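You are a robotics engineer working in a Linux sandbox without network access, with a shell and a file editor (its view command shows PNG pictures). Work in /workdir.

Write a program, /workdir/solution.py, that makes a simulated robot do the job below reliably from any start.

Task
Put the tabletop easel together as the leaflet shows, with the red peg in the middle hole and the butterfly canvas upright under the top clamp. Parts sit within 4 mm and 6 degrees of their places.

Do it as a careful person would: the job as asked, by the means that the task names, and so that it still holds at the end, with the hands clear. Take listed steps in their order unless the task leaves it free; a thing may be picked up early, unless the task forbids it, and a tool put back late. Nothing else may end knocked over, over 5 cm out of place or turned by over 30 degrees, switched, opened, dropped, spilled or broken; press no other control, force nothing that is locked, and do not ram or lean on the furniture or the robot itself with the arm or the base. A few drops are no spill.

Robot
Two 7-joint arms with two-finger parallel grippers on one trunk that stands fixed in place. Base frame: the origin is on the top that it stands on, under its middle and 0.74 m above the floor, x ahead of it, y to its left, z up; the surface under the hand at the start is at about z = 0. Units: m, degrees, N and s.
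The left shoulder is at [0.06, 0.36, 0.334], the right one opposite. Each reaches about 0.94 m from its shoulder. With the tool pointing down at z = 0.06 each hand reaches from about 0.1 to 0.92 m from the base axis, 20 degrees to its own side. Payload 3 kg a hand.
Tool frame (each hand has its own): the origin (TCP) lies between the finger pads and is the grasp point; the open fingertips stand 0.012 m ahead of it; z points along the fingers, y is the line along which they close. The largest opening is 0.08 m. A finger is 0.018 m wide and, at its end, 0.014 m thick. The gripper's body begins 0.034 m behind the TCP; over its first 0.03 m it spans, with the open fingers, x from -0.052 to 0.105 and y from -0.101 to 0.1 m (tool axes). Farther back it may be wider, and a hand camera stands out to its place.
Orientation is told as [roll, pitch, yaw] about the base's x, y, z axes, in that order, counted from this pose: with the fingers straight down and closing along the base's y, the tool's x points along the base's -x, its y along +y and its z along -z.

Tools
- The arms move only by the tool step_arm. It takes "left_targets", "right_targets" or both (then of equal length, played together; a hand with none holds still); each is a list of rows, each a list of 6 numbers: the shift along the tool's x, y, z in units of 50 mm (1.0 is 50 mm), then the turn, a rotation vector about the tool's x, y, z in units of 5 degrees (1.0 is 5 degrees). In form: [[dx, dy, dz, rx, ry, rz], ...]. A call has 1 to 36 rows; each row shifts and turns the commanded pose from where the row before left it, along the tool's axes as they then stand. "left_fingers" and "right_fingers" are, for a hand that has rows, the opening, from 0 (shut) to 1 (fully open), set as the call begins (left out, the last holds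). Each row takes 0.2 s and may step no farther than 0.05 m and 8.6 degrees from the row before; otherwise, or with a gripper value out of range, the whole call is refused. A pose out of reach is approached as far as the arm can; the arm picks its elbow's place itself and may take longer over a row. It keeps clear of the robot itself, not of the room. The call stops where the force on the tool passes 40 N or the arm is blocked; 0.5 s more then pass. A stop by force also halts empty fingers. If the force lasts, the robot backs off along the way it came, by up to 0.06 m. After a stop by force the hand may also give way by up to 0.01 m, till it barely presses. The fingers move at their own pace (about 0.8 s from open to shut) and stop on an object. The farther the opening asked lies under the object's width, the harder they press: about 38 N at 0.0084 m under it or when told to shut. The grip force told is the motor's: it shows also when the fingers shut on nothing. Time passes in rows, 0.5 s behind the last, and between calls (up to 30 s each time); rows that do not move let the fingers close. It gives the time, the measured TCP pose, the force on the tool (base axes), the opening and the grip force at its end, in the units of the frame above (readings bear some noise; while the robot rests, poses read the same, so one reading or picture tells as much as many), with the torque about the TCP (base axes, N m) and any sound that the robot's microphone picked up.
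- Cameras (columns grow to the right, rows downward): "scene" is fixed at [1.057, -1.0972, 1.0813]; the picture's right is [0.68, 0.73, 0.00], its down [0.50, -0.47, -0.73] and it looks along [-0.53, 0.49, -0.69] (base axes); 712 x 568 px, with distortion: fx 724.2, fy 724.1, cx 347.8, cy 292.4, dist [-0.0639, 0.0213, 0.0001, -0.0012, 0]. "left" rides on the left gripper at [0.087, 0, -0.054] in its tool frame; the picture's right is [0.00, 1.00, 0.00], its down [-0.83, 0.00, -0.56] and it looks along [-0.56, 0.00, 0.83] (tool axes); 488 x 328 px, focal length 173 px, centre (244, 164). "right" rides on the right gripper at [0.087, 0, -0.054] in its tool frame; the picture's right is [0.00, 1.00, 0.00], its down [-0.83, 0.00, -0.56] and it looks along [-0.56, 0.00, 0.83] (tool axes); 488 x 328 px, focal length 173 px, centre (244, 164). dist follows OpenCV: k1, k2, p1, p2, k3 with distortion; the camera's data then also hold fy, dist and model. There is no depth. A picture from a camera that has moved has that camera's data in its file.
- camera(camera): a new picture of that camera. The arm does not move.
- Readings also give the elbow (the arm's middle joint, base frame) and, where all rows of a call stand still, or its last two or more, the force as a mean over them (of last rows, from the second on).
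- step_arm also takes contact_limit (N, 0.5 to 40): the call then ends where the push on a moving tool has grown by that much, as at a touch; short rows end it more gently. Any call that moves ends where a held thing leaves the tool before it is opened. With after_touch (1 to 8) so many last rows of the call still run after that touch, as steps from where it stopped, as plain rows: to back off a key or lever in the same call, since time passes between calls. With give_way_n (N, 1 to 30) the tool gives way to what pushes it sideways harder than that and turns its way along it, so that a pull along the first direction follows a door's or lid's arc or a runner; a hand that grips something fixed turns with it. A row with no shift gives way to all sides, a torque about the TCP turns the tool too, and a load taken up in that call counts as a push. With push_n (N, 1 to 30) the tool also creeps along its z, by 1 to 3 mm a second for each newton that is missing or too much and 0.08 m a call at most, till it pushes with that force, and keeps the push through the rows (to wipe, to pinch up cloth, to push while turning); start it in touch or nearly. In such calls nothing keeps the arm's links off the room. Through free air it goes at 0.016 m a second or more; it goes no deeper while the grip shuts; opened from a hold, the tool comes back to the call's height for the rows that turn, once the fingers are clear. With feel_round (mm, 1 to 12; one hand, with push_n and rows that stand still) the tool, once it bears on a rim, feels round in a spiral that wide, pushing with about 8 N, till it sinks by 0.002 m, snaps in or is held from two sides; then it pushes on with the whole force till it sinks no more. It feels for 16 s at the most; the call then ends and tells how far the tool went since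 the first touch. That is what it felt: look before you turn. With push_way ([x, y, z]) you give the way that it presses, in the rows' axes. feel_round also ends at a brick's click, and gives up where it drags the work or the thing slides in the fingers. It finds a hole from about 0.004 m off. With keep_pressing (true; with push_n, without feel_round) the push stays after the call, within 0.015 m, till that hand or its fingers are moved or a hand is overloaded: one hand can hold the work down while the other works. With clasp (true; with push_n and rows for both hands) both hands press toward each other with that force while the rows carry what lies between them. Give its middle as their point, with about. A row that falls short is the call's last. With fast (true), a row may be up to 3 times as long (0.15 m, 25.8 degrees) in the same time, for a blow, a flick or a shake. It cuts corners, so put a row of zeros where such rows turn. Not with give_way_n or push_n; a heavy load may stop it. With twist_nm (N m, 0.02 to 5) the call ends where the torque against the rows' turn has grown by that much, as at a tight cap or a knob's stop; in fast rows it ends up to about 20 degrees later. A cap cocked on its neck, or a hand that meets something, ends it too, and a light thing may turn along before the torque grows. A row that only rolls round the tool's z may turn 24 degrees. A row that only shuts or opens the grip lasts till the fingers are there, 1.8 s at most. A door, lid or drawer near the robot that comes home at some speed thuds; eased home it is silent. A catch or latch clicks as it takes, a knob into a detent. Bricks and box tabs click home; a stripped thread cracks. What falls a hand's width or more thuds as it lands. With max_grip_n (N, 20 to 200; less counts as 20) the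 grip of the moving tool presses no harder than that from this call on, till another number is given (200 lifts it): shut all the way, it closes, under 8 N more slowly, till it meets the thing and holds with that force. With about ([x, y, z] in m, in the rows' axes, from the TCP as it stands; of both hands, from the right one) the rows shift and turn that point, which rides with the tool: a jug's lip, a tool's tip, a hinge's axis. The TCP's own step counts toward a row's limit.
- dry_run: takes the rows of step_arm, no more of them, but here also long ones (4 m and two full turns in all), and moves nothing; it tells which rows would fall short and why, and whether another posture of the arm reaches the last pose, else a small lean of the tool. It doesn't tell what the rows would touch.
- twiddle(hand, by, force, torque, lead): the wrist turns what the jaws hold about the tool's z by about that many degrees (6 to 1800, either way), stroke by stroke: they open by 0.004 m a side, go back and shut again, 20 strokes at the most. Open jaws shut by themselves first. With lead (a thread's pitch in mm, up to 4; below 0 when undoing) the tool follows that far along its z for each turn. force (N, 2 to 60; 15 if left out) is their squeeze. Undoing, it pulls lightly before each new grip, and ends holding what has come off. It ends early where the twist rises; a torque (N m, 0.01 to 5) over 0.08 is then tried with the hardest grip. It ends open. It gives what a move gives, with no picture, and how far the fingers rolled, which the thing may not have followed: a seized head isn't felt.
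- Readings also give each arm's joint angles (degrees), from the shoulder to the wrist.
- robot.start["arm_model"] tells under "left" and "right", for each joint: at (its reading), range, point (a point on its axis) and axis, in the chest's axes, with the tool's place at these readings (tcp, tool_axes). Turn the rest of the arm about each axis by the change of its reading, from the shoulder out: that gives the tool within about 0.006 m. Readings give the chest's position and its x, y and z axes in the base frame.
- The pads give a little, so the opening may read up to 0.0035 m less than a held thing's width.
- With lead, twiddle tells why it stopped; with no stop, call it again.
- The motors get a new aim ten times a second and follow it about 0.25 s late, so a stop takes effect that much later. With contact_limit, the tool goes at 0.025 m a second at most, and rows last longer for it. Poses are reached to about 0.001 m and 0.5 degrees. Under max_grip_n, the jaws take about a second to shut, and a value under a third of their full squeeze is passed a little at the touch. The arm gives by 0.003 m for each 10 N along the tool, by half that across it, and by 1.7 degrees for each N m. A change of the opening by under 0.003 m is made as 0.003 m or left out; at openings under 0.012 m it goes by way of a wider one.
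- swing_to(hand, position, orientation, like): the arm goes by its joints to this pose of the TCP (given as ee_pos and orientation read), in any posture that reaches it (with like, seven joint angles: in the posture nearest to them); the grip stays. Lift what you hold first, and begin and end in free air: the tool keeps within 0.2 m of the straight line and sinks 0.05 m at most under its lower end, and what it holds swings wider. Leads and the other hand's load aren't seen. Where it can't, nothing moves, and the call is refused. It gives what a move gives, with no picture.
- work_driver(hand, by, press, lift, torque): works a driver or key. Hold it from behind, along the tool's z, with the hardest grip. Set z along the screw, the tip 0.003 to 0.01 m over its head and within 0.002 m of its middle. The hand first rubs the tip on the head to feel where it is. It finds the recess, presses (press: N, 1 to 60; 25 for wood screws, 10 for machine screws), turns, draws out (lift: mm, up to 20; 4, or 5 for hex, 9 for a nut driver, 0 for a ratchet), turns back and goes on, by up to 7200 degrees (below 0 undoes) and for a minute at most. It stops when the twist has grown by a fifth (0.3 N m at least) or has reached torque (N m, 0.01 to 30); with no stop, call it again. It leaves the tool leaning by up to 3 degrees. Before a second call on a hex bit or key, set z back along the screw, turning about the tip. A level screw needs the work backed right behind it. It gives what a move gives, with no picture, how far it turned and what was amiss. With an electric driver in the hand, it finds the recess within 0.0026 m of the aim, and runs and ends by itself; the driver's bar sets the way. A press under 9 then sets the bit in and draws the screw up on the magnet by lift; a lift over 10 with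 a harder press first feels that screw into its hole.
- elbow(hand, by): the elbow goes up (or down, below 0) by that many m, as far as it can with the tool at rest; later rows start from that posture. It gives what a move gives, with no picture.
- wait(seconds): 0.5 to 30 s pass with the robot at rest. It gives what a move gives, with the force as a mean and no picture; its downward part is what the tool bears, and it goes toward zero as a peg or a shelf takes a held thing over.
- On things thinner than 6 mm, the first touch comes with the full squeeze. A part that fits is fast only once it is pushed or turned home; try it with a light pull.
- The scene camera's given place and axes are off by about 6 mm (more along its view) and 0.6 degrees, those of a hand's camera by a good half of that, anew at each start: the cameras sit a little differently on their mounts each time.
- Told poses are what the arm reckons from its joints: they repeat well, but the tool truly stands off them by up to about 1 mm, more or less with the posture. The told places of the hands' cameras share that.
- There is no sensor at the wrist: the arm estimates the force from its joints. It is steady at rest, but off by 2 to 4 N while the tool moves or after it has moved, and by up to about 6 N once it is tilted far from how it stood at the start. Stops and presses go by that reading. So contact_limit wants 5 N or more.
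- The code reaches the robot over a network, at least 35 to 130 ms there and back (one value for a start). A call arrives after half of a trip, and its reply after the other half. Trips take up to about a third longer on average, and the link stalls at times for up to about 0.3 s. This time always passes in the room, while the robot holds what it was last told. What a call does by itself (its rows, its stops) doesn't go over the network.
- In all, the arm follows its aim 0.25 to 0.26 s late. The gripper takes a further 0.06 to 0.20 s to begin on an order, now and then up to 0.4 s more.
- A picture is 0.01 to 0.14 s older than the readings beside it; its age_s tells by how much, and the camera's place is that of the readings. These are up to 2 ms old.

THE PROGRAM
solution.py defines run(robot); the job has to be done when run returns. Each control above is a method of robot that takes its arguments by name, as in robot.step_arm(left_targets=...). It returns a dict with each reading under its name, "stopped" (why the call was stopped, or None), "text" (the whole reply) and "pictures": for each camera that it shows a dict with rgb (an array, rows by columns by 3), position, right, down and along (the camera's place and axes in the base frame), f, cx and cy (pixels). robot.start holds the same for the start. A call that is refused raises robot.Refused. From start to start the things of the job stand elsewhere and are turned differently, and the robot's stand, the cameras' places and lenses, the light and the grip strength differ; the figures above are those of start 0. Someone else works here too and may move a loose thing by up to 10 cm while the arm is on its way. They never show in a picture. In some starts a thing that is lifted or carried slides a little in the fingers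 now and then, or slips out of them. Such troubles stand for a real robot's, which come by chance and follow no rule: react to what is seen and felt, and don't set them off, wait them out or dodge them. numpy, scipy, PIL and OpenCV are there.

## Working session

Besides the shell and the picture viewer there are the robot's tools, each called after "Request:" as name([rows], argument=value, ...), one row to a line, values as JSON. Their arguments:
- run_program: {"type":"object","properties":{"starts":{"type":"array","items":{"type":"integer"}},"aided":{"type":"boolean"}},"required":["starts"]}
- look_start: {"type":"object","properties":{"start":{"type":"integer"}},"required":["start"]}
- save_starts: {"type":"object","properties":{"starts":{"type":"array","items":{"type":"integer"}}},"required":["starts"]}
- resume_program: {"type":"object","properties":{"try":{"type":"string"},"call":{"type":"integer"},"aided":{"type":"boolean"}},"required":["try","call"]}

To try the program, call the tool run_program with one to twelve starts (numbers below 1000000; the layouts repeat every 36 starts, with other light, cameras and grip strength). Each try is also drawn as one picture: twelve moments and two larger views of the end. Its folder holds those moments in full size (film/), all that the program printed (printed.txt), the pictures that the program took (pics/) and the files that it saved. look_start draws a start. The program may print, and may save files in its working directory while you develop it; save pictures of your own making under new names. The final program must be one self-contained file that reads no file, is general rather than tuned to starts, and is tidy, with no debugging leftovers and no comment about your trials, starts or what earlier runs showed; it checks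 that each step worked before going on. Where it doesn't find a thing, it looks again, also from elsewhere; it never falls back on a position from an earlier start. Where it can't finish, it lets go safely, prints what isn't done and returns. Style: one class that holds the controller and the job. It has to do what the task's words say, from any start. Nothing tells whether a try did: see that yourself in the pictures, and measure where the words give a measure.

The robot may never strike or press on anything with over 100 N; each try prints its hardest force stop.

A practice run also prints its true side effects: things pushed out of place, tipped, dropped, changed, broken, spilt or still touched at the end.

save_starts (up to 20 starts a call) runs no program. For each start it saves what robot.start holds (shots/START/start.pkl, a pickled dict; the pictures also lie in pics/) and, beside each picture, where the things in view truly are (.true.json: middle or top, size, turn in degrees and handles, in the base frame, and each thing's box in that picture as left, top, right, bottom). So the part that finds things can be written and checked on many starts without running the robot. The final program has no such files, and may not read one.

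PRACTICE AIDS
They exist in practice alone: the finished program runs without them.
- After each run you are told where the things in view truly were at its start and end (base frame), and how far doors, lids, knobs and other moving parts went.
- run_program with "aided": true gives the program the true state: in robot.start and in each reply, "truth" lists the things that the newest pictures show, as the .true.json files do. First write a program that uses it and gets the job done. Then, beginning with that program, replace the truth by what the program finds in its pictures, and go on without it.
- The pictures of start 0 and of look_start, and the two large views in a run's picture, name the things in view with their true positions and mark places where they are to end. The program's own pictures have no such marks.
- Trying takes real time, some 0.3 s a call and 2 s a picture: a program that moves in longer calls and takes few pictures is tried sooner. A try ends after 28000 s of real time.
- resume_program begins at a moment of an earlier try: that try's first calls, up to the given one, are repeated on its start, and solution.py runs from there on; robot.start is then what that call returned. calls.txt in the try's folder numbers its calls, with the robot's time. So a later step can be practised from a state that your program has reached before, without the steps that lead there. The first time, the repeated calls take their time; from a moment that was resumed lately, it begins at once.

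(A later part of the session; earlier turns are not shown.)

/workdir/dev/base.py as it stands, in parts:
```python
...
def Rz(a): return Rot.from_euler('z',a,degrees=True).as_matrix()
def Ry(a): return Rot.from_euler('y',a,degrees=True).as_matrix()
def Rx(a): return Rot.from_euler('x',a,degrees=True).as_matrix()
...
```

View /workdir/v/m.png

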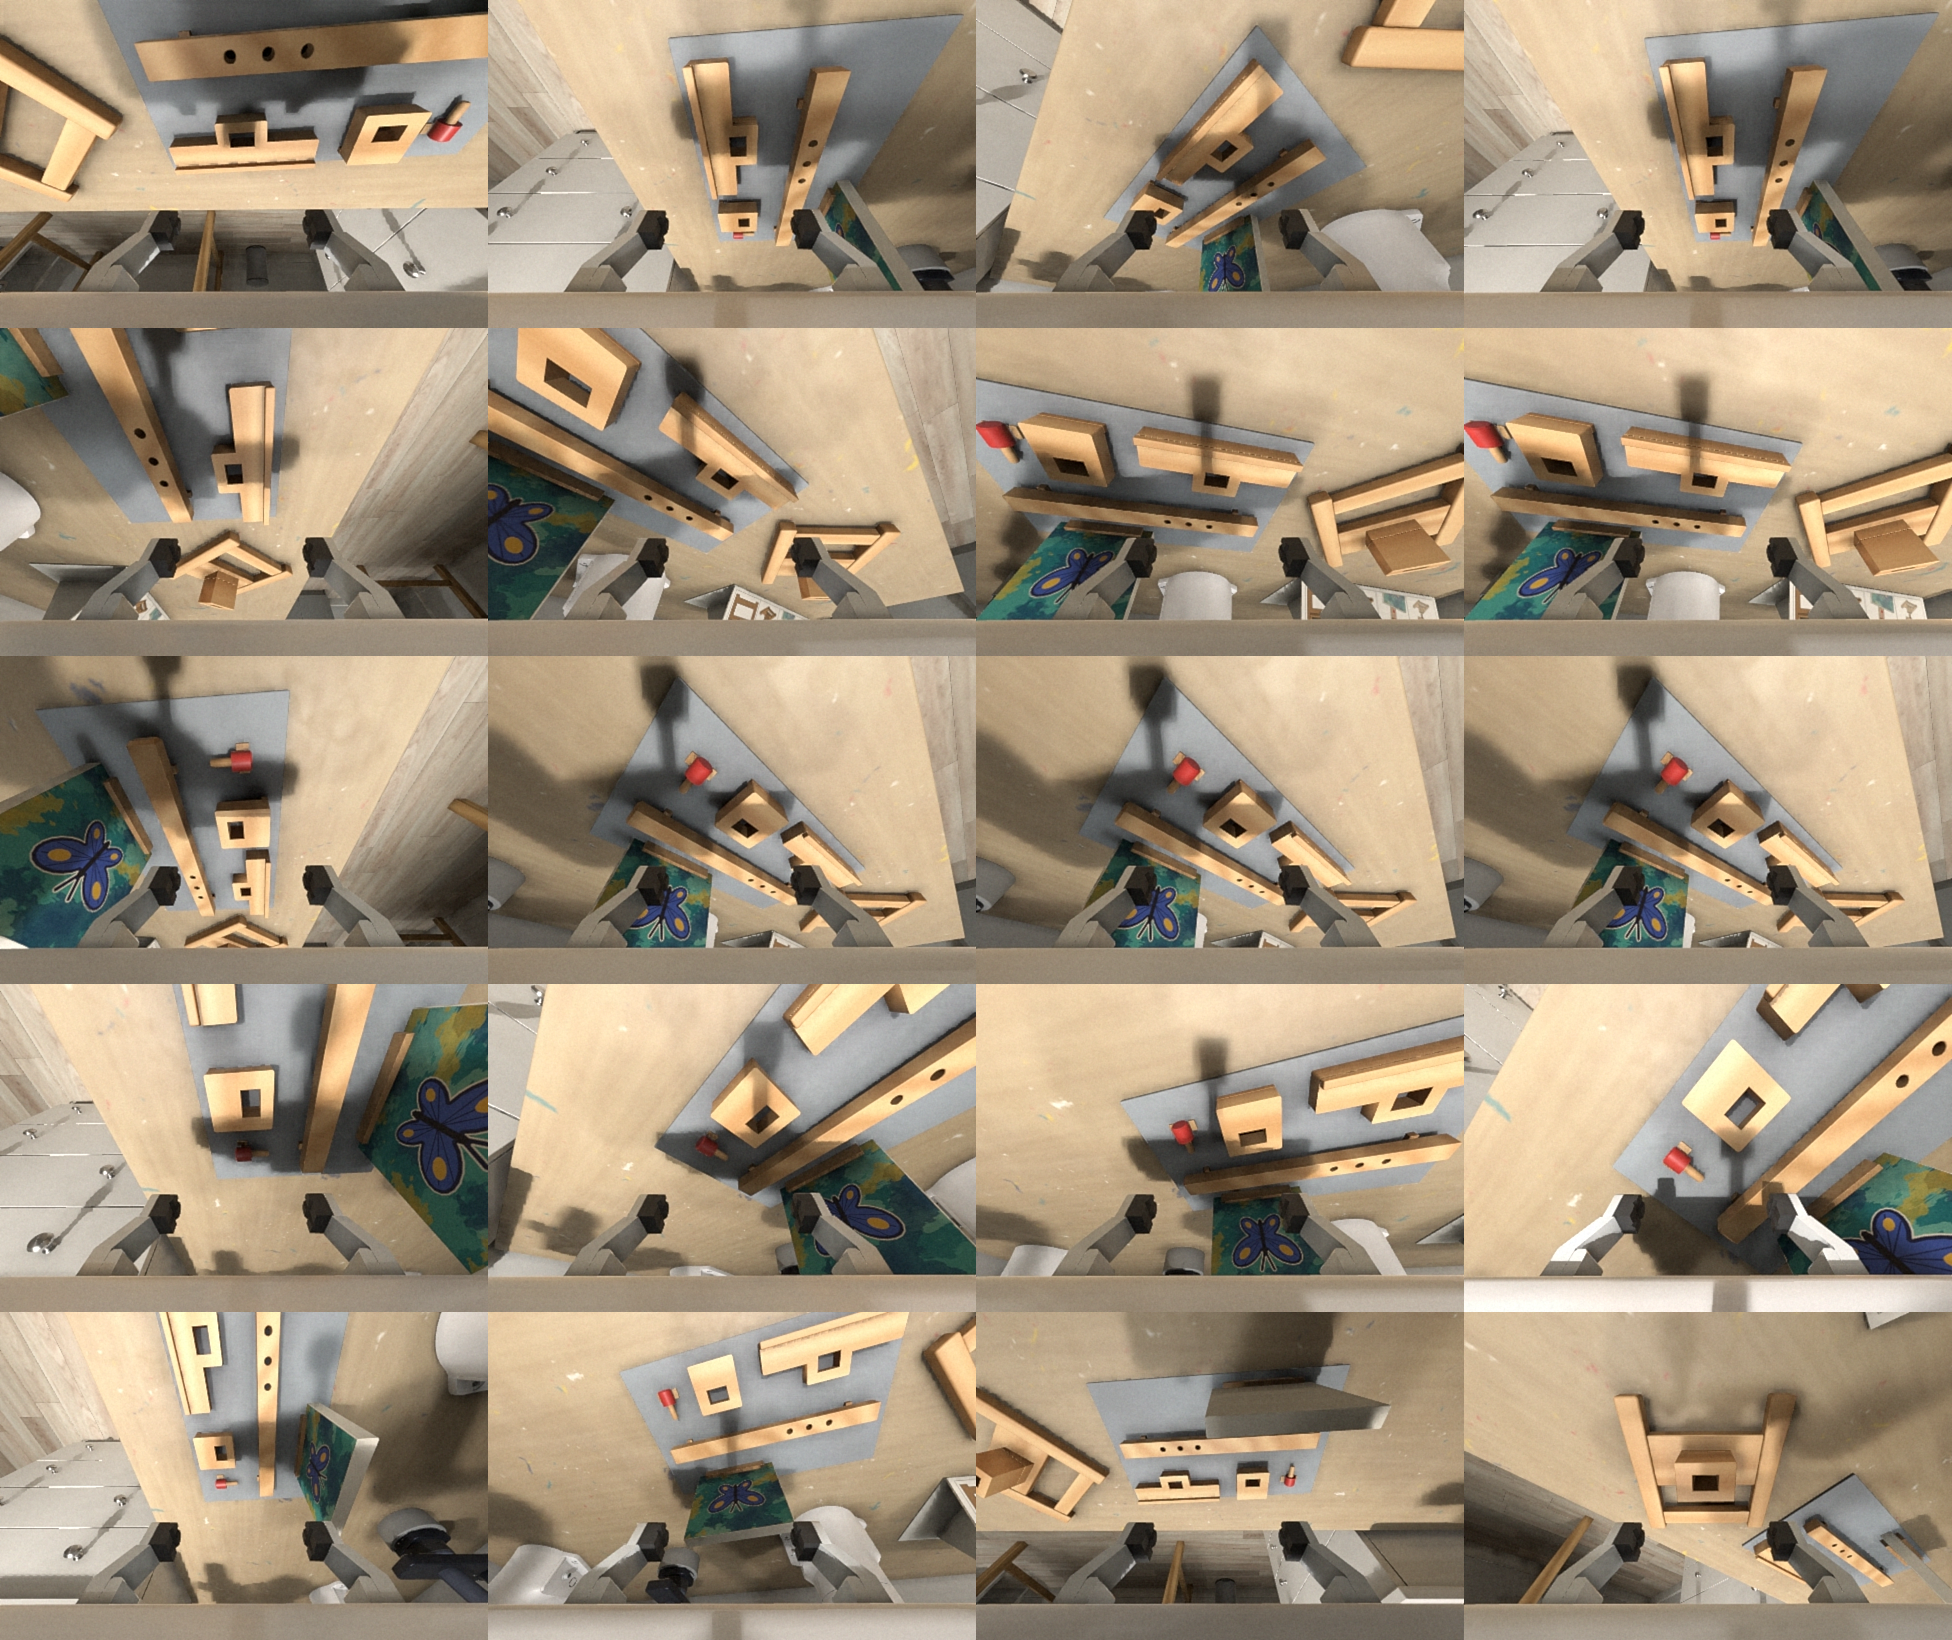

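```bash
cd /workdir; cat > dev/rect.py <<'EOF'
import sys; sys.path.insert(0,'dev')
from base import *
import cv2
def rect(pic,c,yaw,z,hw,hh,res):
    xs=np.arange(-hw,hw,res); ys=np.arange(hh,-hh,-res)
    X,Y=np.meshgrid(xs,ys)
    P=np.stack([X,Y,0*X],-1)@Rz(yaw).T+[c[0],c[1],z]
    Rc=np.c_[pic['right'],pic['down'],pic['along']]
    q=(P-pic['position'])@Rc
    u=q[...,0]/q[...,2]*pic['f']+pic['cx']-.5; v=q[...,1]/q[...,2]*pic['f']+pic['cy']-.5
    im=cv2.remap(pic['rgb'],u.astype('f4'),v.astype('f4'),cv2.INTER_CUBIC)
    for k in np.arange(-20,21):
        x=int(round((k*.01+hw)/res)); y=int(round((hh-k*.01)/res))
        col=(255,0,0) if k==0 else (0,0,255) if k%5==0 else (0,120,0)
        if 0<=x<im.shape[1]: im[::4,x]=col
        if 0<=y<im.shape[0]: im[y,::4]=col
    return im
if __name__=='__main__':
    S=pickle.load(open('runs/003_start20/shots.pkl','rb'))
    a=[rect(S[i]['pic'],[.369,-.573],133,z,.11,.11,.0003) for i,z in ((12,.02),(12,.066))]
    S=pickle.load(open('runs/004_start20/shots.pkl','rb'))
    b=[rect(S[12]['pic'],[.401,-.326],93,.026,.11,.055,.0003),rect(S[20]['pic'],[.391,-.17],93,.032,.11,.055,.0003)]
    c=[rect(S[0]['pic'],[.318,-.32],93,.029,.11,.04,.0003),rect(S[20]['pic'],[.38,-.126],93,.015,.11,.04,.0003)]
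    cv2.imwrite('v/m.png',np.vstack([np.hstack(a),np.hstack(b),np.hstack(c)])[...,::-1])
EOF
python3 dev/rect.py
```

```text
(no output)
```

View /workdir/v/m.png

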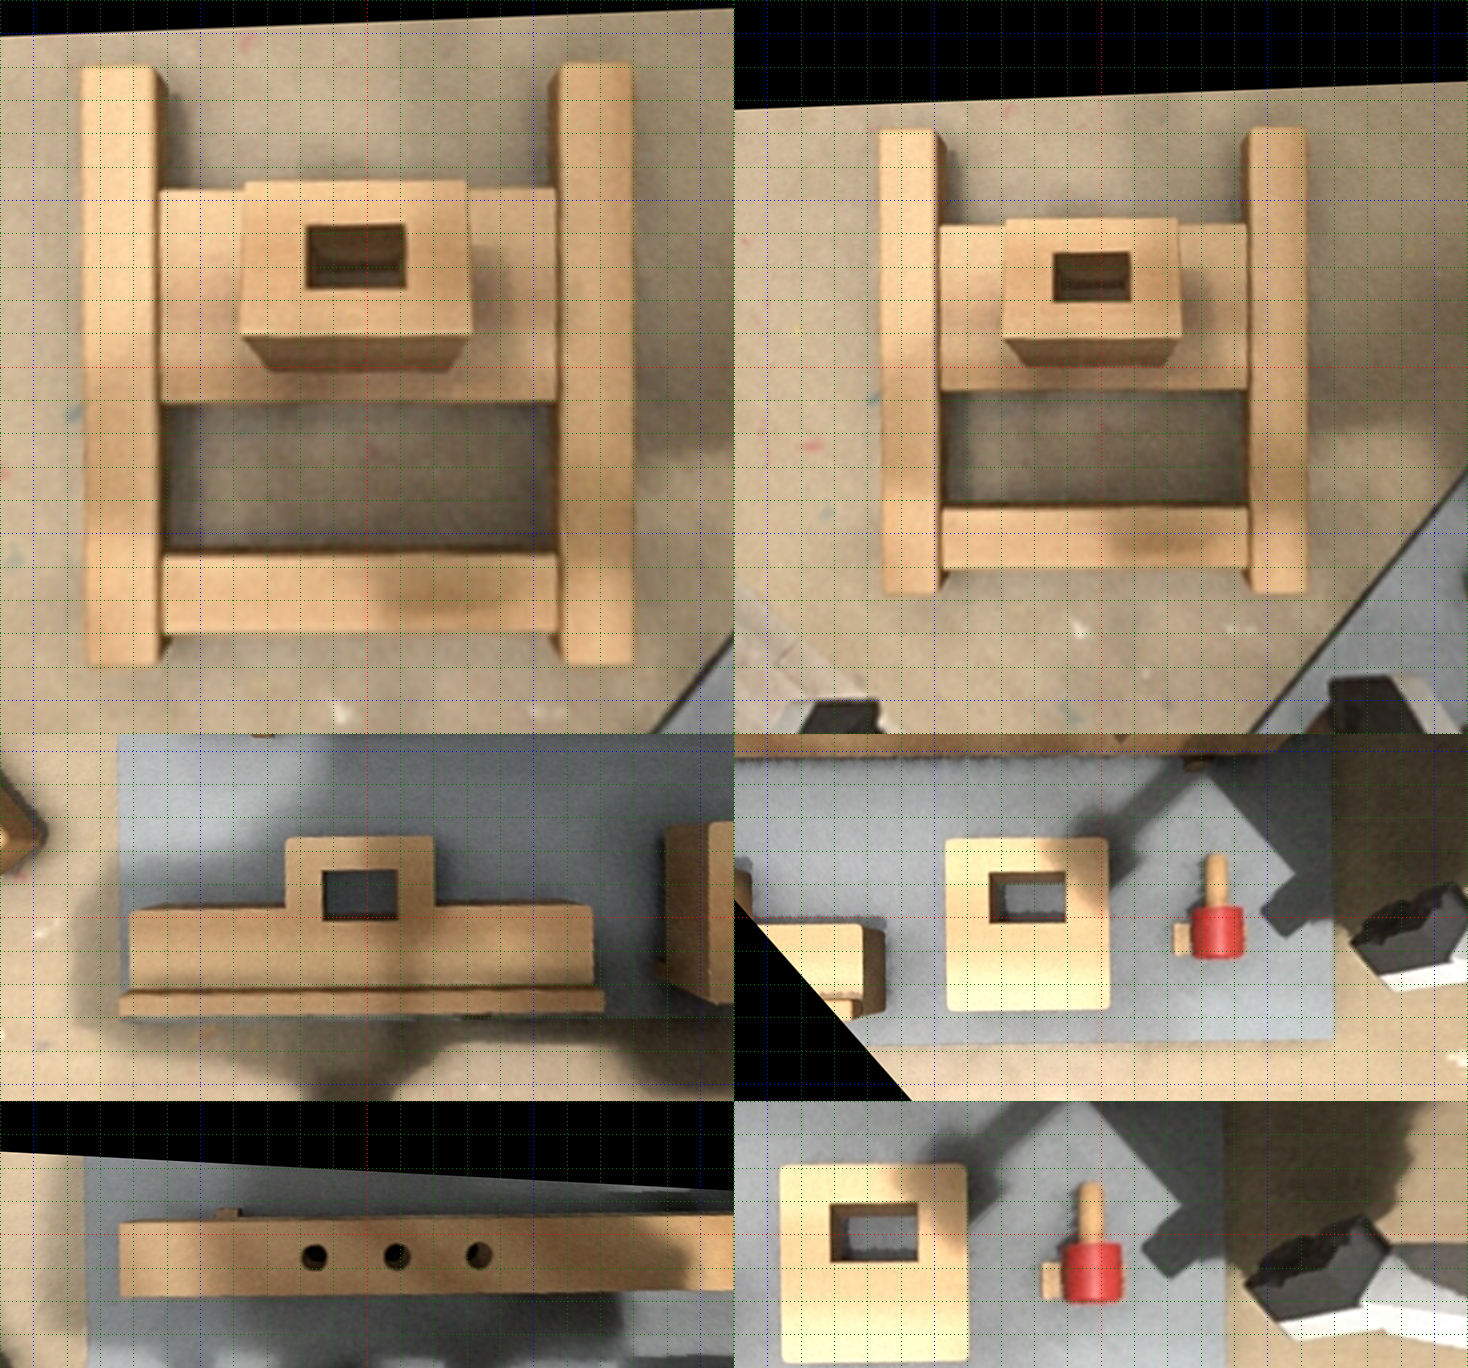

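```bash
cd /workdir; cat > dev/geo.py <<'EOF'
import sys; sys.path.insert(0,'/workdir/dev')
from base import *
import cv2
from scipy.optimize import least_squares
from scipy.ndimage import map_coordinates
I3=np.eye(3)
def box(x0,x1,y0,y1,z0,z1,R=I3,o=(0,0,0)):
    c=np.array([x0+x1,y0+y1,z0+z1])/2e3; h=np.abs([x1-x0,y1-y0,z1-z0])/2e3
    return (R@c+np.array(o)/1e3,h,R)
def ring(w,y0,y1,hw,h0,h1,z0,z1,R=I3,o=(0,0,0)):
    return [box(-w,-hw,y0,y1,z0,z1,R,o),box(hw,w,y0,y1,z0,z1,R,o),box(-hw,hw,y0,h0,z0,z1,R,o),box(-hw,hw,h1,y1,z0,z1,R,o)]
def inside(B,P):
    m=np.zeros(len(P),bool)
    for c,h,R in B: m|=(np.abs((P-c)@R)<=h).all(1)
    return m
def samples(B,step=0.003):
    out=[]
    for i,(c,h,R) in enumerate(B):
        for a in range(3):
            b,d=(a+1)%3,(a+2)%3
            n=max(1,int(round(2*h[a]/step)))
            for sb in(-1,1):
                for sd in(-1,1):
                    L=np.zeros((n,3)); L[:,a]=(np.arange(n)+.5)/n*2-1; L[:,b]=sb; L[:,d]=sd
                    P=(L*h)@R.T+c; e=2e-4
                    q=np.array([inside(B,P+e*(u*sb*R[:,b]+v*sd*R[:,d])) for u,v in((1,-1),(-1,1),(1,1))])
                    k=q.sum(0)
                    ok=(k==0)|(k==2)
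                    for l,kk,qq in zip(L[ok],k[ok],q.T[ok]):
                        if kk==2 and not qq[2]: continue
                        out.append((i,a,*l))
    o=np.array(out); return o[:,0].astype(int),o[:,1].astype(int),o[:,2:]
def points(B,S):
    i,a,L=S
    C=np.array([b[0] for b in B])[i];H=np.array([b[1] for b in B])[i];R=np.array([b[2] for b in B])[i]
    return C+np.einsum('nij,nj->ni',R,L*H), R[np.arange(len(i)),:,a]
def hidden(B,P,eye,eps=4e-4):
    m=np.zeros(len(P),bool); D=eye-P; D/=np.linalg.norm(D,axis=1)[:,None]
    for c,h,R in B:
        o=(P-c)@R; d=D@R; d=np.where(np.abs(d)<1e-9,1e-9,d)
        t1=(-h-o)/d;t2=(h-o)/d
        tn=np.minimum(t1,t2).max(1);tf=np.maximum(t1,t2).min(1)
        m|=(tf-np.maximum(tn,0)>eps)
    return m
class Cam:
    def __init__(s,pic,x=np.zeros(8)):
        Rc=np.c_[pic['right'],pic['down'],pic['along']]
        u,_,vt=np.linalg.svd(Rc); Rc=u@vt
        s.p=pic['position']+Rc@x[:3]/1e3; s.R=Rc@Rot.from_rotvec(np.radians(x[3:6])).as_matrix()
        s.f=pic['f']*(1+x[6]/100); s.k=x[7]/100; s.c=np.array([pic['cx'],pic['cy']])-.5
    def proj(s,P):
        q=(P-s.p)@s.R; z=np.maximum(q[:,2:],1e-3); n=q[:,:2]/z
        return n*(1+s.k*np.minimum((n*n).sum(1,keepdims=True),4))*s.f+s.c
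def feat(rgb):
    a=cv2.GaussianBlur(rgb.astype('f4'),(0,0),0.6)
    return a
def search(F,uv,n,r):
    t=np.arange(-r-1,r+1.01,.5); tan=np.c_[-n[:,1],n[:,0]]
    pr=0
    for o in(-1,0,1):
        Q=(uv[:,None]+t[None,:,None]*n[:,None]+o*tan[:,None]).astype('f4')
        pr=pr+cv2.remap(F,Q[...,0],Q[...,1],cv2.INTER_LINEAR,borderMode=cv2.BORDER_REPLICATE)/3
    g=np.linalg.norm(pr[:,2:]-pr[:,:-2],axis=2); t=t[1:-1]
    pk=(g[:,1:-1]>=g[:,2:])&(g[:,1:-1]>g[:,:-2])
    sc=np.where(pk,np.minimum(g[:,1:-1],25)*np.exp(-.5*(t[1:-1]/(r*.6))**2),0)
    j=sc.argmax(1)+1; i=np.arange(len(j))
    a,b,c=g[i,j-1],g[i,j],g[i,j+1]
    d=t[j]+.5*.5*(a-c)/np.minimum(a-2*b+c,-1e-6)
    return d,np.where(sc.max(1)>0,b,0)
def pose6(x): return np.array(x[:3])/1e3, Rz(x[3])@Rx(x[4])@Ry(x[5])
def place(B,p,R): return [(R@c+p,h,R@Q) for c,h,Q in B]
def free(uv):
    u,v=uv.T
    return (u>3)&(u<484)&(v>3)&(v<280)&~((v>200)&(np.abs(u-244)>55)&(np.abs(u-244)<110+(v-200)*.9))
MODELS=dict(
 foot=(dict(rw=24,rh=18,f0=-85,f1=-60,fh=15,m0=-11,m1=57,mh=15,sw=27,sd=22,hw=12.5,hd=8.5,sy=31,sz=65,lean=12),
   lambda d:[box(-87,-87+d['rw'],-95,95,0,d['rh']),box(87-d['rw'],87,-95,95,0,d['rh']),
     box(-87+d['rw'],87-d['rw'],d['f0'],d['f1'],0,d['fh']),box(-87+d['rw'],87-d['rw'],d['m0'],d['m1'],0,d['mh'])]+
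     ring(d['sw'],-d['sd'],d['sd'],d['hw'],-d['hd'],d['hd'],-56,0,Rx(-d['lean']),(0,d['sy'],d['sz']))),
 ledge=(dict(L=75,y0=-27.5,y1=5,y2=27.5,cw=24,hw=12.5,h0=0.5,h1=17.5,t=18,lip=-22,top=25),
   lambda d:[box(-d['L'],-d['cw'],d['y0'],d['y1'],0,d['t']),box(d['cw'],d['L'],d['y0'],d['y1'],0,d['t']),box(-d['L'],d['L'],d['y0'],d['lip'],d['t'],d['top'])]+ring(d['cw'],d['y0'],d['y2'],d['hw'],d['h0'],d['h1'],0,d['t'])),
 clamp=(dict(w=26,y0=-27.5,y1=27.5,hw=12.5,h0=0.5,h1=17,b=7,lip=-22,lw=26),
   lambda d:ring(d['w'],d['y0'],d['y1'],d['hw'],d['h0'],d['h1'],d['b'],25)+[box(-d['lw'],d['lw'],d['y0'],d['lip'],0,d['b'])]),
 mast=(dict(w=12,t=8,L=145),lambda d:[box(-d['L'],d['L'],-d['w'],d['w'],-d['t'],d['t'])]),
 canvas=(dict(w=65,t=8.5,h=130),lambda d:[box(-d['w'],d['w'],-d['t'],d['t'],0,d['h'])]),
 board=(dict(w=170,d=105,h=6),lambda d:[box(-d['w'],d['w'],-d['d'],d['d'],0,d['h'])]),
)
class Problem:
    def __init__(s,pics,objs):
        s.pics=pics; s.F=[feat(p['rgb']) for p in pics]; s.v={}
        for i in range(8): s.v[f'cam.{i}']=0.
        s.objs=list(objs)
        for n,x in objs.items():
            for i in range(6): s.v[f'{n}.p{i}']=float(x[i])
            for k,val in MODELS[n][0].items(): s.v[f'{n}.{k}']=float(val)
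    def boxes(s,n,v):
        return place(MODELS[n][1]({k:v[f'{n}.{k}'] for k in MODELS[n][0]}),*pose6([v[f'{n}.p{i}'] for i in range(6)]))
    def cams(s,v): 
        x=np.array([v[f'cam.{i}'] for i in range(8)]); return [Cam(p,x) for p in s.pics]
    def match(s,r):
        s.S={n:samples(s.boxes(n,s.v)) for n in s.objs}
        allB=sum([s.boxes(n,s.v) for n in s.objs],[])
        P,T=[np.vstack(a) for a in zip(*[points(s.boxes(n,s.v),s.S[n]) for n in s.objs])]
        s.M=[]
        for c,F in zip(s.cams(s.v),s.F):
            uv=c.proj(P); ok=free(uv)&((P-c.p)@c.R[:,2]>.02)&(np.linalg.norm(P-c.p,axis=1)<.3)&(P[:,2]>.0075)|(free(uv)&((P-c.p)@c.R[:,2]>.02)&(np.abs(P[:,2]-.006)<.001)&s.boardmask())
            idx=np.where(ok)[0]; idx=idx[~hidden(allB,P[idx],c.p)]
            if len(idx)==0: s.M.append((idx,np.zeros((0,2)),np.zeros((0,2)),np.zeros(0)));continue
            t=c.proj(P[idx]+T[idx]*1e-3)-uv[idx]; t/=np.linalg.norm(t,axis=1)[:,None]+1e-9; n=np.c_[t[:,1],-t[:,0]]
            d,g=search(F,uv[idx],n,r); k=g>6
            s.M.append((idx[k],(uv[idx]+d[:,None]*n)[k],n[k],np.minimum(g[k]/25,1)))
    def boardmask(s): return np.concatenate([np.full(len(s.S[n][0]),n=='board') for n in s.objs])
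    def res(s,v):
        P=np.vstack([points(s.boxes(n,v),s.S[n])[0] for n in s.objs])
        return np.concatenate([((c.proj(P[i])-uv)*n).sum(1)*w for c,(i,uv,n,w) in zip(s.cams(v),s.M)])
    def solve(s,keys,radii):
        for r in radii:
            s.match(r); x0=np.array([s.v[k] for k in keys])
            for it in range(4):
                x=np.array([s.v[k] for k in keys]); r0=s.res(s.v)
                J=np.array([(s.res({**s.v,k:s.v[k]+.01})-r0)/.01 for k in keys]).T
                w=1/(1+(r0/(r*.15+.1))**2)
                dx=-np.linalg.solve(J.T@(J*w[:,None])+np.eye(len(keys))*1.,J.T@(w*r0))
                s.v.update(zip(keys,x+dx))
            r0=s.res(s.v)
        print('n',len(r0),'mad',np.median(np.abs(r0)).round(3))
    def show(s,pre=''):
        for n in ['cam']+s.objs: print(n,{k.split('.')[1]:round(float(v),2) for k,v in s.v.items() if k.startswith(n+'.')})
    def draw(s,i,sc=3):
        im=cv2.resize(s.pics[i]['rgb'],None,fx=sc,fy=sc,interpolation=cv2.INTER_CUBIC)
        allB=sum([s.boxes(n,s.v) for n in s.objs],[]); c=s.cams(s.v)[i]
        P=np.vstack([points(s.boxes(n,s.v),samples(s.boxes(n,s.v),.002))[0] for n in s.objs])
        P=P[((P-c.p)@c.R[:,2]>.02)]; P=P[~hidden(allB,P,c.p)]
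        for u,v in (c.proj(P)+.5)*sc-.5:
            u=int(round(u));v=int(round(v))
            if 0<=u<im.shape[1] and 0<=v<im.shape[0]: im[v,u]=(0,0,255); im[v,u-1]=(0,0,255); im[v-1,u]=(0,0,255)
        return im
EOF
cat > dev/fit1.py <<'EOF'
from geo import *
S=pickle.load(open('runs/003_start20/shots.pkl','rb'))
pr=Problem([s['pic'] for s in S],dict(foot=[369,-573,0,133,0,0]))
cam=[f'cam.{i}' for i in range(6)]; po=['foot.p0','foot.p1','foot.p3']
pr.v['cam.2']=-6
pr.solve(cam+po,[10,8,6,4,4,3]); pr.show()
dims=['foot.'+k for k in MODELS['foot'][0]]
pr.solve(cam+po+dims,[4,3,3,2,2,2]); pr.show()
pr.solve(cam+po+dims+['cam.6','cam.7'],[3,2,2,2,1.5]); pr.show()
pickle.dump(pr.v,open('dev/foot.pkl','wb'))
cv2.imwrite('v/m.png',np.vstack([np.hstack([pr.draw(i)[:600,350:1150] for i in r]) for r in((12,14),(4,7))])[...,::-1])
EOF
PYTHONPATH=dev python3 dev/fit1.py
```

```text
Traceback (most recent call last):
  File "/workdir/dev/fit1.py", line 1, in <module>
    from geo import *
  File "/workdir/dev/geo.py", line 3, in <module>
    import cv2
ModuleNotFoundError: No module named 'cv2'
```

View /workdir/v/m.png

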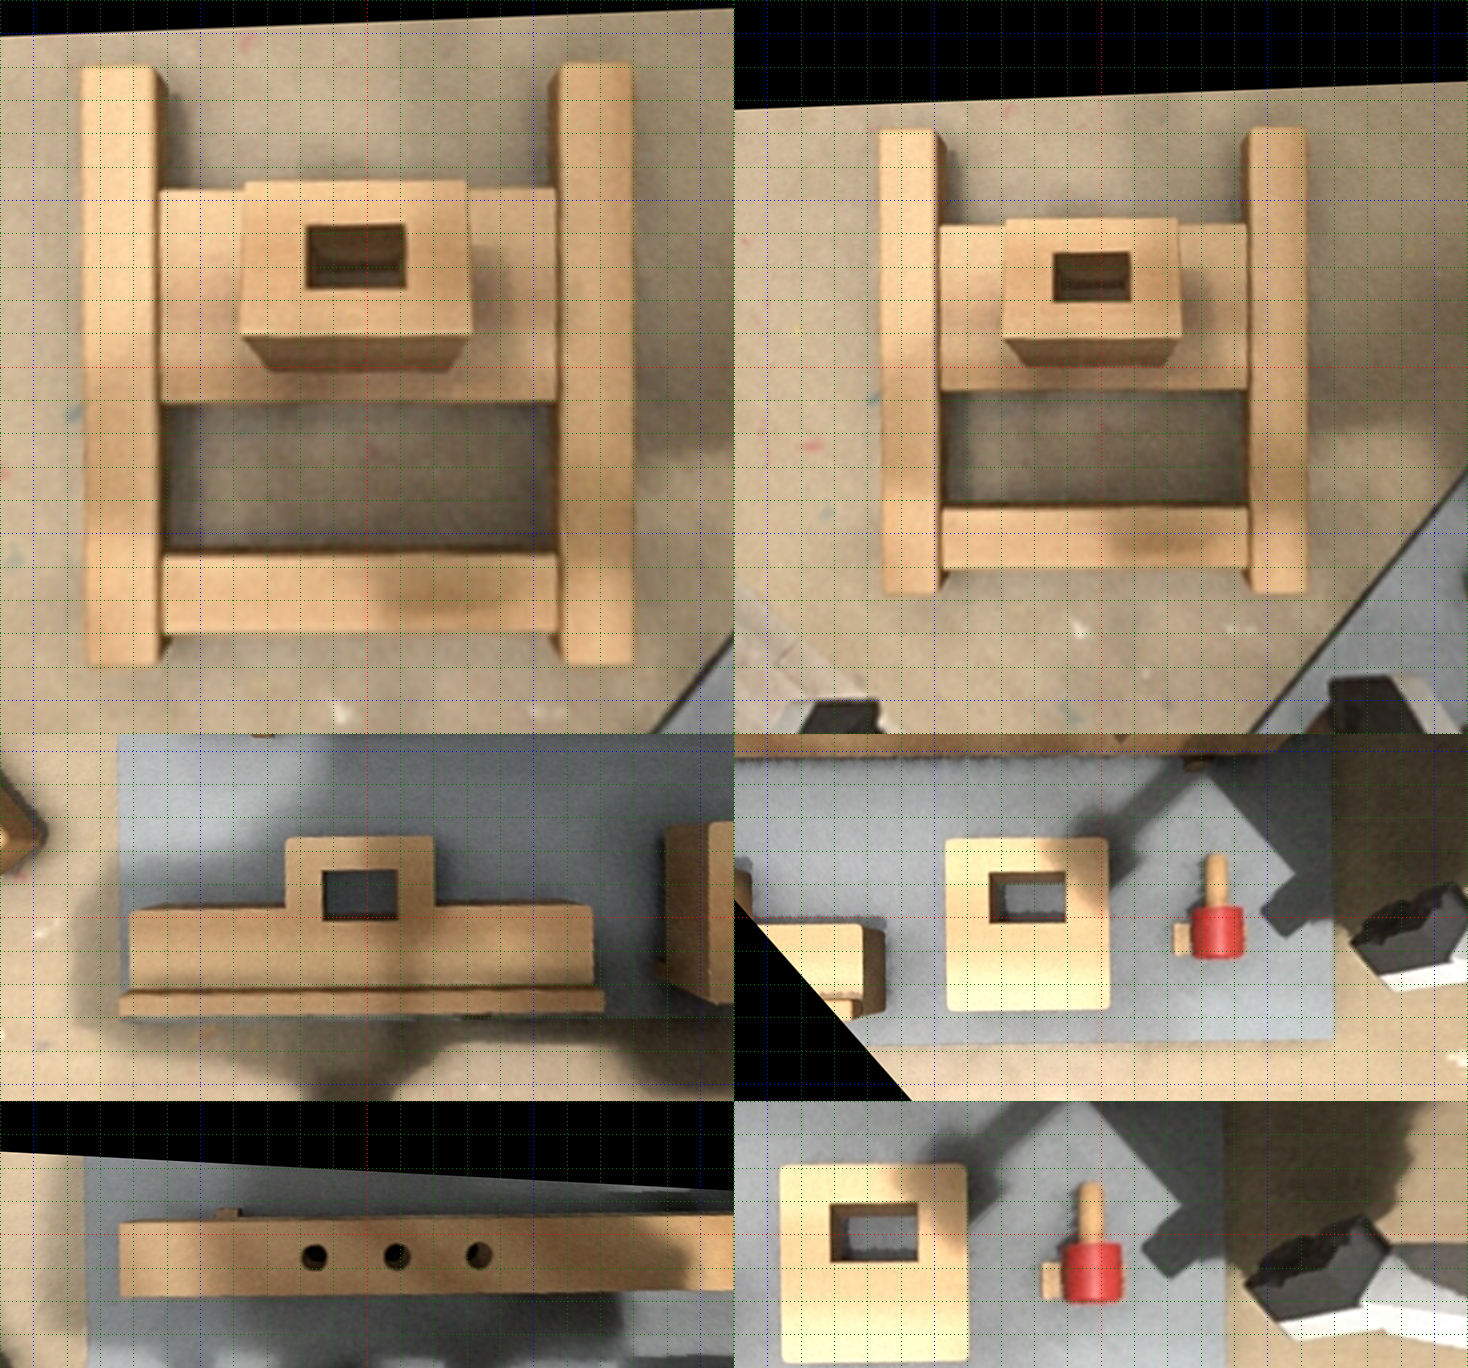

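```bash
cd /workdir; time python3 dev/fit1.py
```

```text
n 9162 mad 0.415
cam {'0': 1.78, '1': 2.28, '2': -9.15, '3': -0.04, '4': -0.1, '5': 0.25, '6': 0.0, '7': 0.0}
foot {'p0': 370.05, 'p1': -573.51, 'p2': 0.0, 'p3': 133.02, 'p4': 0.0, 'p5': 0.0, 'rw': 24.0, 'rh': 18.0, 'f0': -85.0, 'f1': -60.0, 'fh': 15.0, 'm0': -11.0, 'm1': 57.0, 'mh': 15.0, 'sw': 27.0, 'sd': 22.0, 'hw': 12.5, 'hd': 8.5, 'sy': 31.0, 'sz': 65.0, 'lean': 12.0}
n 9012 mad 0.236
cam {'0': 2.56, '1': 2.21, '2': -10.11, '3': -0.22, '4': -0.36, '5': 0.43, '6': 0.0, '7': 0.0}
foot {'p0': 369.41, 'p1': -574.15, 'p2': 0.0, 'p3': 132.75, 'p4': 0.0, 'p5': 0.0, 'rw': 24.12, 'rh': 18.25, 'f0': -85.73, 'f1': -61.31, 'fh': 16.48, 'm0': -11.71, 'm1': 56.19, 'mh': 16.53, 'sw': 27.95, 'sd': 19.99, 'hw': 12.52, 'hd': 8.29, 'sy': 28.3, 'sz': 66.32, 'lean': 11.77}
n 8895 mad 0.222
cam {'0': 2.66, '1': 2.62, '2': -10.76, '3': -0.13, '4': -0.39, '5': 0.45, '6': -0.17, '7': 0.98}
foot {'p0': 369.51, 'p1': -574.08, 'p2': 0.0, 'p3': 132.72, 'p4': 0.0, 'p5': 0.0, 'rw': 24.06, 'rh': 18.38, 'f0': -85.63, 'f1': -61.26, 'fh': 16.56, 'm0': -11.62, 'm1': 56.41, 'mh': 16.47, 'sw': 28.07, 'sd': 20.03, 'hw': 12.55, 'hd': 8.32, 'sy': 28.53, 'sz': 66.25, 'lean': 11.74}
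real	0m4.627s
user	0m6.690s
sys	0m0.215s
```

View /workdir/v/m.png

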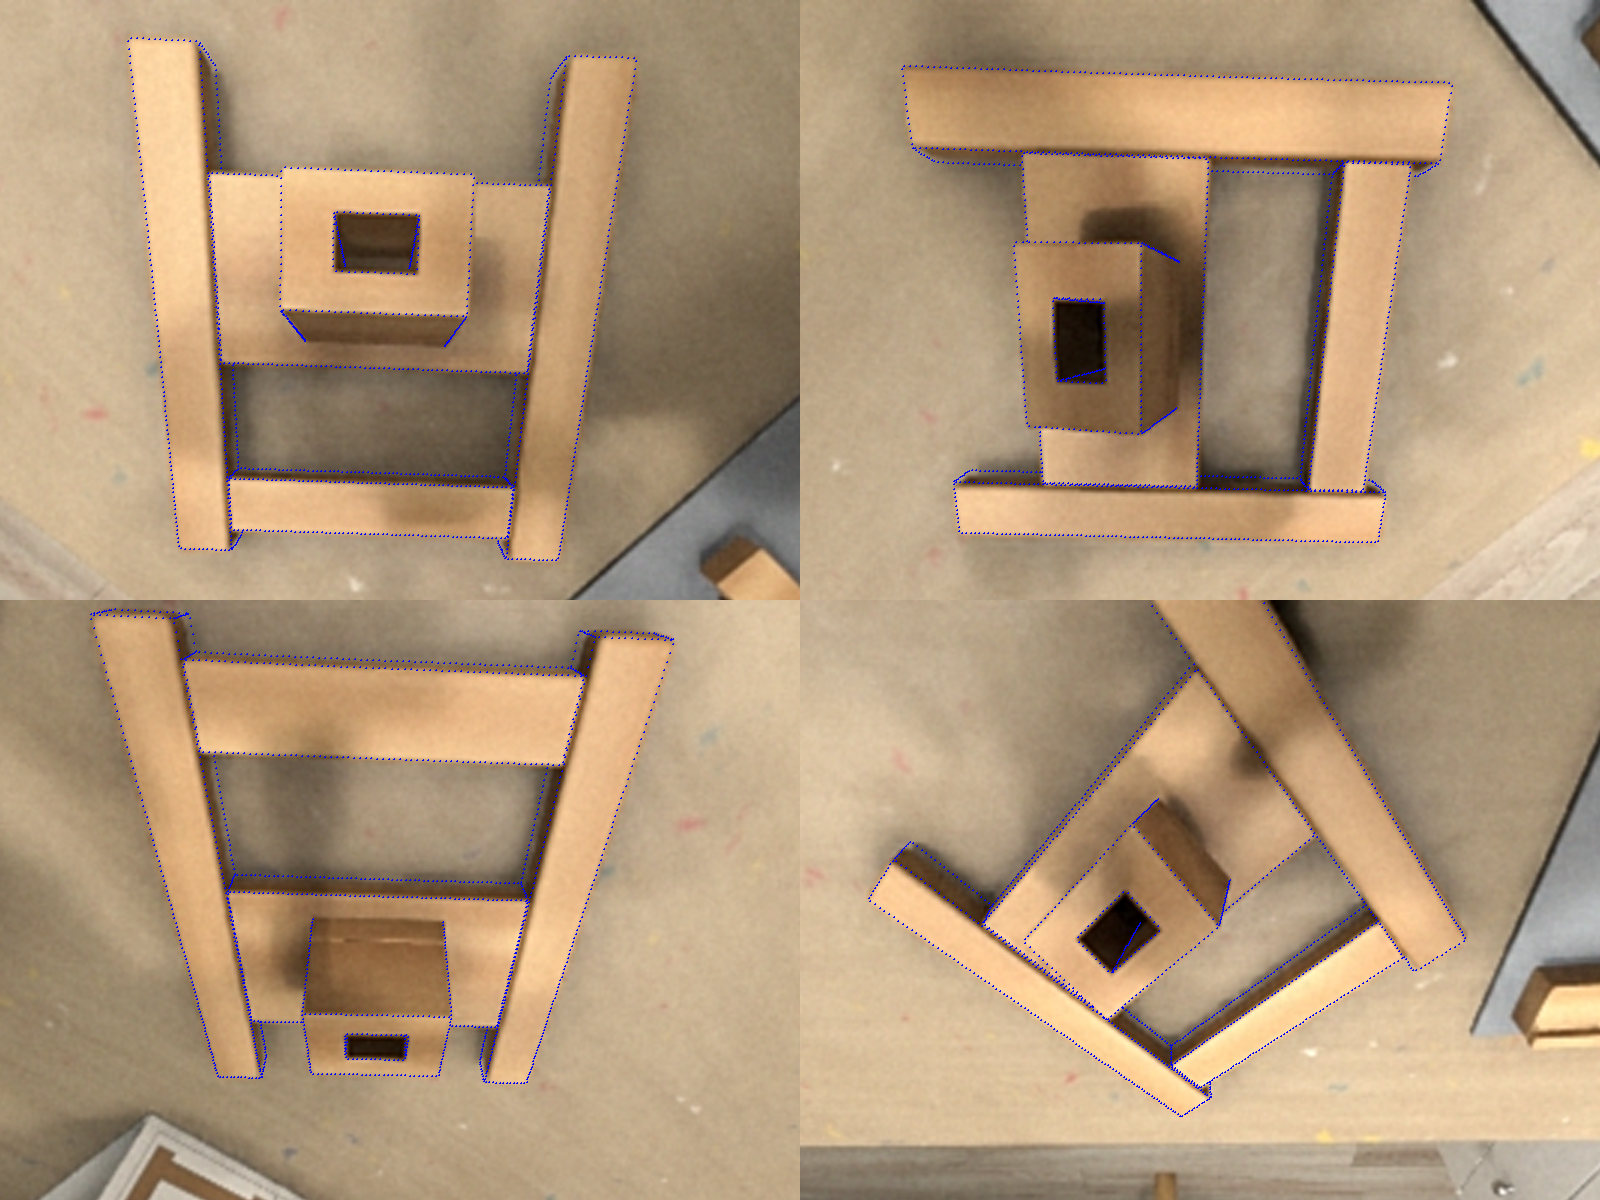

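```bash
cd /workdir; cat > dev/fit2.py <<'EOF'
from geo import *
S=pickle.load(open('runs/004_start20/shots.pkl','rb'))
sel=[0,1,2,3,5,6,7,8,9,12,13,14,17,18,19,20,21,22,23,24,25,26]
pr=Problem([S[i]['pic'] for i in sel],dict(foot=[369,-573,0,133,0,0],ledge=[401,-326,6,93,0,0],clamp=[391,-194,7,93,0,0],mast=[318,-250,21,93,0,0],canvas=[250,-194,6,93,0,0],board=[333,-249,0,93,0,0]))
pr.v.update(pickle.load(open('dev/foot.pkl','rb'))); pr.v['cam.6']=pr.v['cam.7']=0; pr.v['cam.2']=-10
cam=[f'cam.{i}' for i in range(6)]; po=[f'{n}.p{i}' for n in pr.objs for i in (0,1,3)]
pr.solve(cam+po,[5,4,3]); 
dims=[n+'.'+k for n in pr.objs[1:] for k in MODELS[n][0]]
pr.solve(cam+po+dims+['mast.p2'],[5,4,3,3,2,2,2]); pr.show()
pr.solve(cam+po+dims+['mast.p2','cam.6','cam.7'],[2,2,1.5]); pr.show()
pickle.dump(pr.v,open('dev/all.pkl','wb'))
cv2.imwrite('v/m.png',np.vstack([np.hstack([pr.draw(8)[150:650,0:1100],pr.draw(14)[200:700,400:1100]]),np.hstack([pr.draw(10)[200:700,200:1100],pr.draw(9)[100:600,300:1200]])])[...,::-1])
EOF
python3 dev/fit2.py
```

```text
n 18388 mad 0.269
n 18238 mad 0.156
cam {'0': 2.56, '1': 0.61, '2': -7.91, '3': -0.43, '4': -0.4, '5': 0.49, '6': 0.0, '7': 0.0}
foot {'p0': 368.8, 'p1': -575.11, 'p2': 0.0, 'p3': 132.49, 'p4': 0.0, 'p5': 0.0, 'rw': 24.06, 'rh': 18.38, 'f0': -85.63, 'f1': -61.26, 'fh': 16.56, 'm0': -11.62, 'm1': 56.41, 'mh': 16.47, 'sw': 28.07, 'sd': 20.03, 'hw': 12.55, 'hd': 8.32, 'sy': 28.53, 'sz': 66.25, 'lean': 11.74}
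ledge {'p0': 402.19, 'p1': -326.19, 'p2': 6.0, 'p3': 93.1, 'p4': 0.0, 'p5': 0.0, 'L': 75.04, 'y0': -27.41, 'y1': 4.69, 'y2': 27.62, 'cw': 24.17, 'hw': 12.21, 'h0': 0.38, 'h1': 16.67, 't': 17.94, 'lip': -21.07, 'top': 24.35}
clamp {'p0': 391.96, 'p1': -194.51, 'p2': 7.0, 'p3': 93.05, 'p4': 0.0, 'p5': 0.0, 'w': 26.09, 'y0': -27.7, 'y1': 27.42, 'hw': 12.3, 'h0': 0.13, 'h1': 16.65, 'b': 7.14, 'lip': -20.83, 'lw': 25.31}
mast {'p0': 318.62, 'p1': -251.87, 'p2': 20.94, 'p3': 93.08, 'p4': 0.0, 'p5': 0.0, 'w': 11.88, 't': 7.46, 'L': 143.58}
canvas {'p0': 250.36, 'p1': -194.08, 'p2': 6.0, 'p3': 93.01, 'p4': 0.0, 'p5': 0.0, 'w': 64.12, 't': 8.36, 'h': 129.0}
board {'p0': 333.85, 'p1': -249.92, 'p2': 0.0, 'p3': 93.11, 'p4': 0.0, 'p5': 0.0, 'w': 169.38, 'd': 104.39, 'h': 5.65}
n 18076 mad 0.152
cam {'0': 2.54, '1': 0.64, '2': -8.15, '3': -0.42, '4': -0.4, '5': 0.49, '6': 0.11, '7': 0.07}
foot {'p0': 368.9, 'p1': -575.09, 'p2': 0.0, 'p3': 132.52, 'p4': 0.0, 'p5': 0.0, 'rw': 24.06, 'rh': 18.38, 'f0': -85.63, 'f1': -61.26, 'fh': 16.56, 'm0': -11.62, 'm1': 56.41, 'mh': 16.47, 'sw': 28.07, 'sd': 20.03, 'hw': 12.55, 'hd': 8.32, 'sy': 28.53, 'sz': 66.25, 'lean': 11.74}
ledge {'p0': 402.18, 'p1': -326.19, 'p2': 6.0, 'p3': 93.1, 'p4': 0.0, 'p5': 0.0, 'L': 75.07, 'y0': -27.43, 'y1': 4.7, 'y2': 27.64, 'cw': 24.18, 'hw': 12.21, 'h0': 0.38, 'h1': 16.66, 't': 17.93, 'lip': -21.09, 'top': 24.33}
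clamp {'p0': 391.94, 'p1': -194.52, 'p2': 7.0, 'p3': 93.05, 'p4': 0.0, 'p5': 0.0, 'w': 26.08, 'y0': -27.74, 'y1': 27.43, 'hw': 12.28, 'h0': 0.13, 'h1': 16.63, 'b': 7.15, 'lip': -20.78, 'lw': 25.27}
mast {'p0': 318.61, 'p1': -251.89, 'p2': 20.94, 'p3': 93.08, 'p4': 0.0, 'p5': 0.0, 'w': 11.89, 't': 7.45, 'L': 143.56}
canvas {'p0': 250.34, 'p1': -194.09, 'p2': 6.0, 'p3': 93.01, 'p4': 0.0, 'p5': 0.0, 'w': 64.1, 't': 8.36, 'h': 128.99}
board {'p0': 333.89, 'p1': -249.92, 'p2': 0.0, 'p3': 93.11, 'p4': 0.0, 'p5': 0.0, 'w': 169.38, 'd': 104.38, 'h': 5.62}
```

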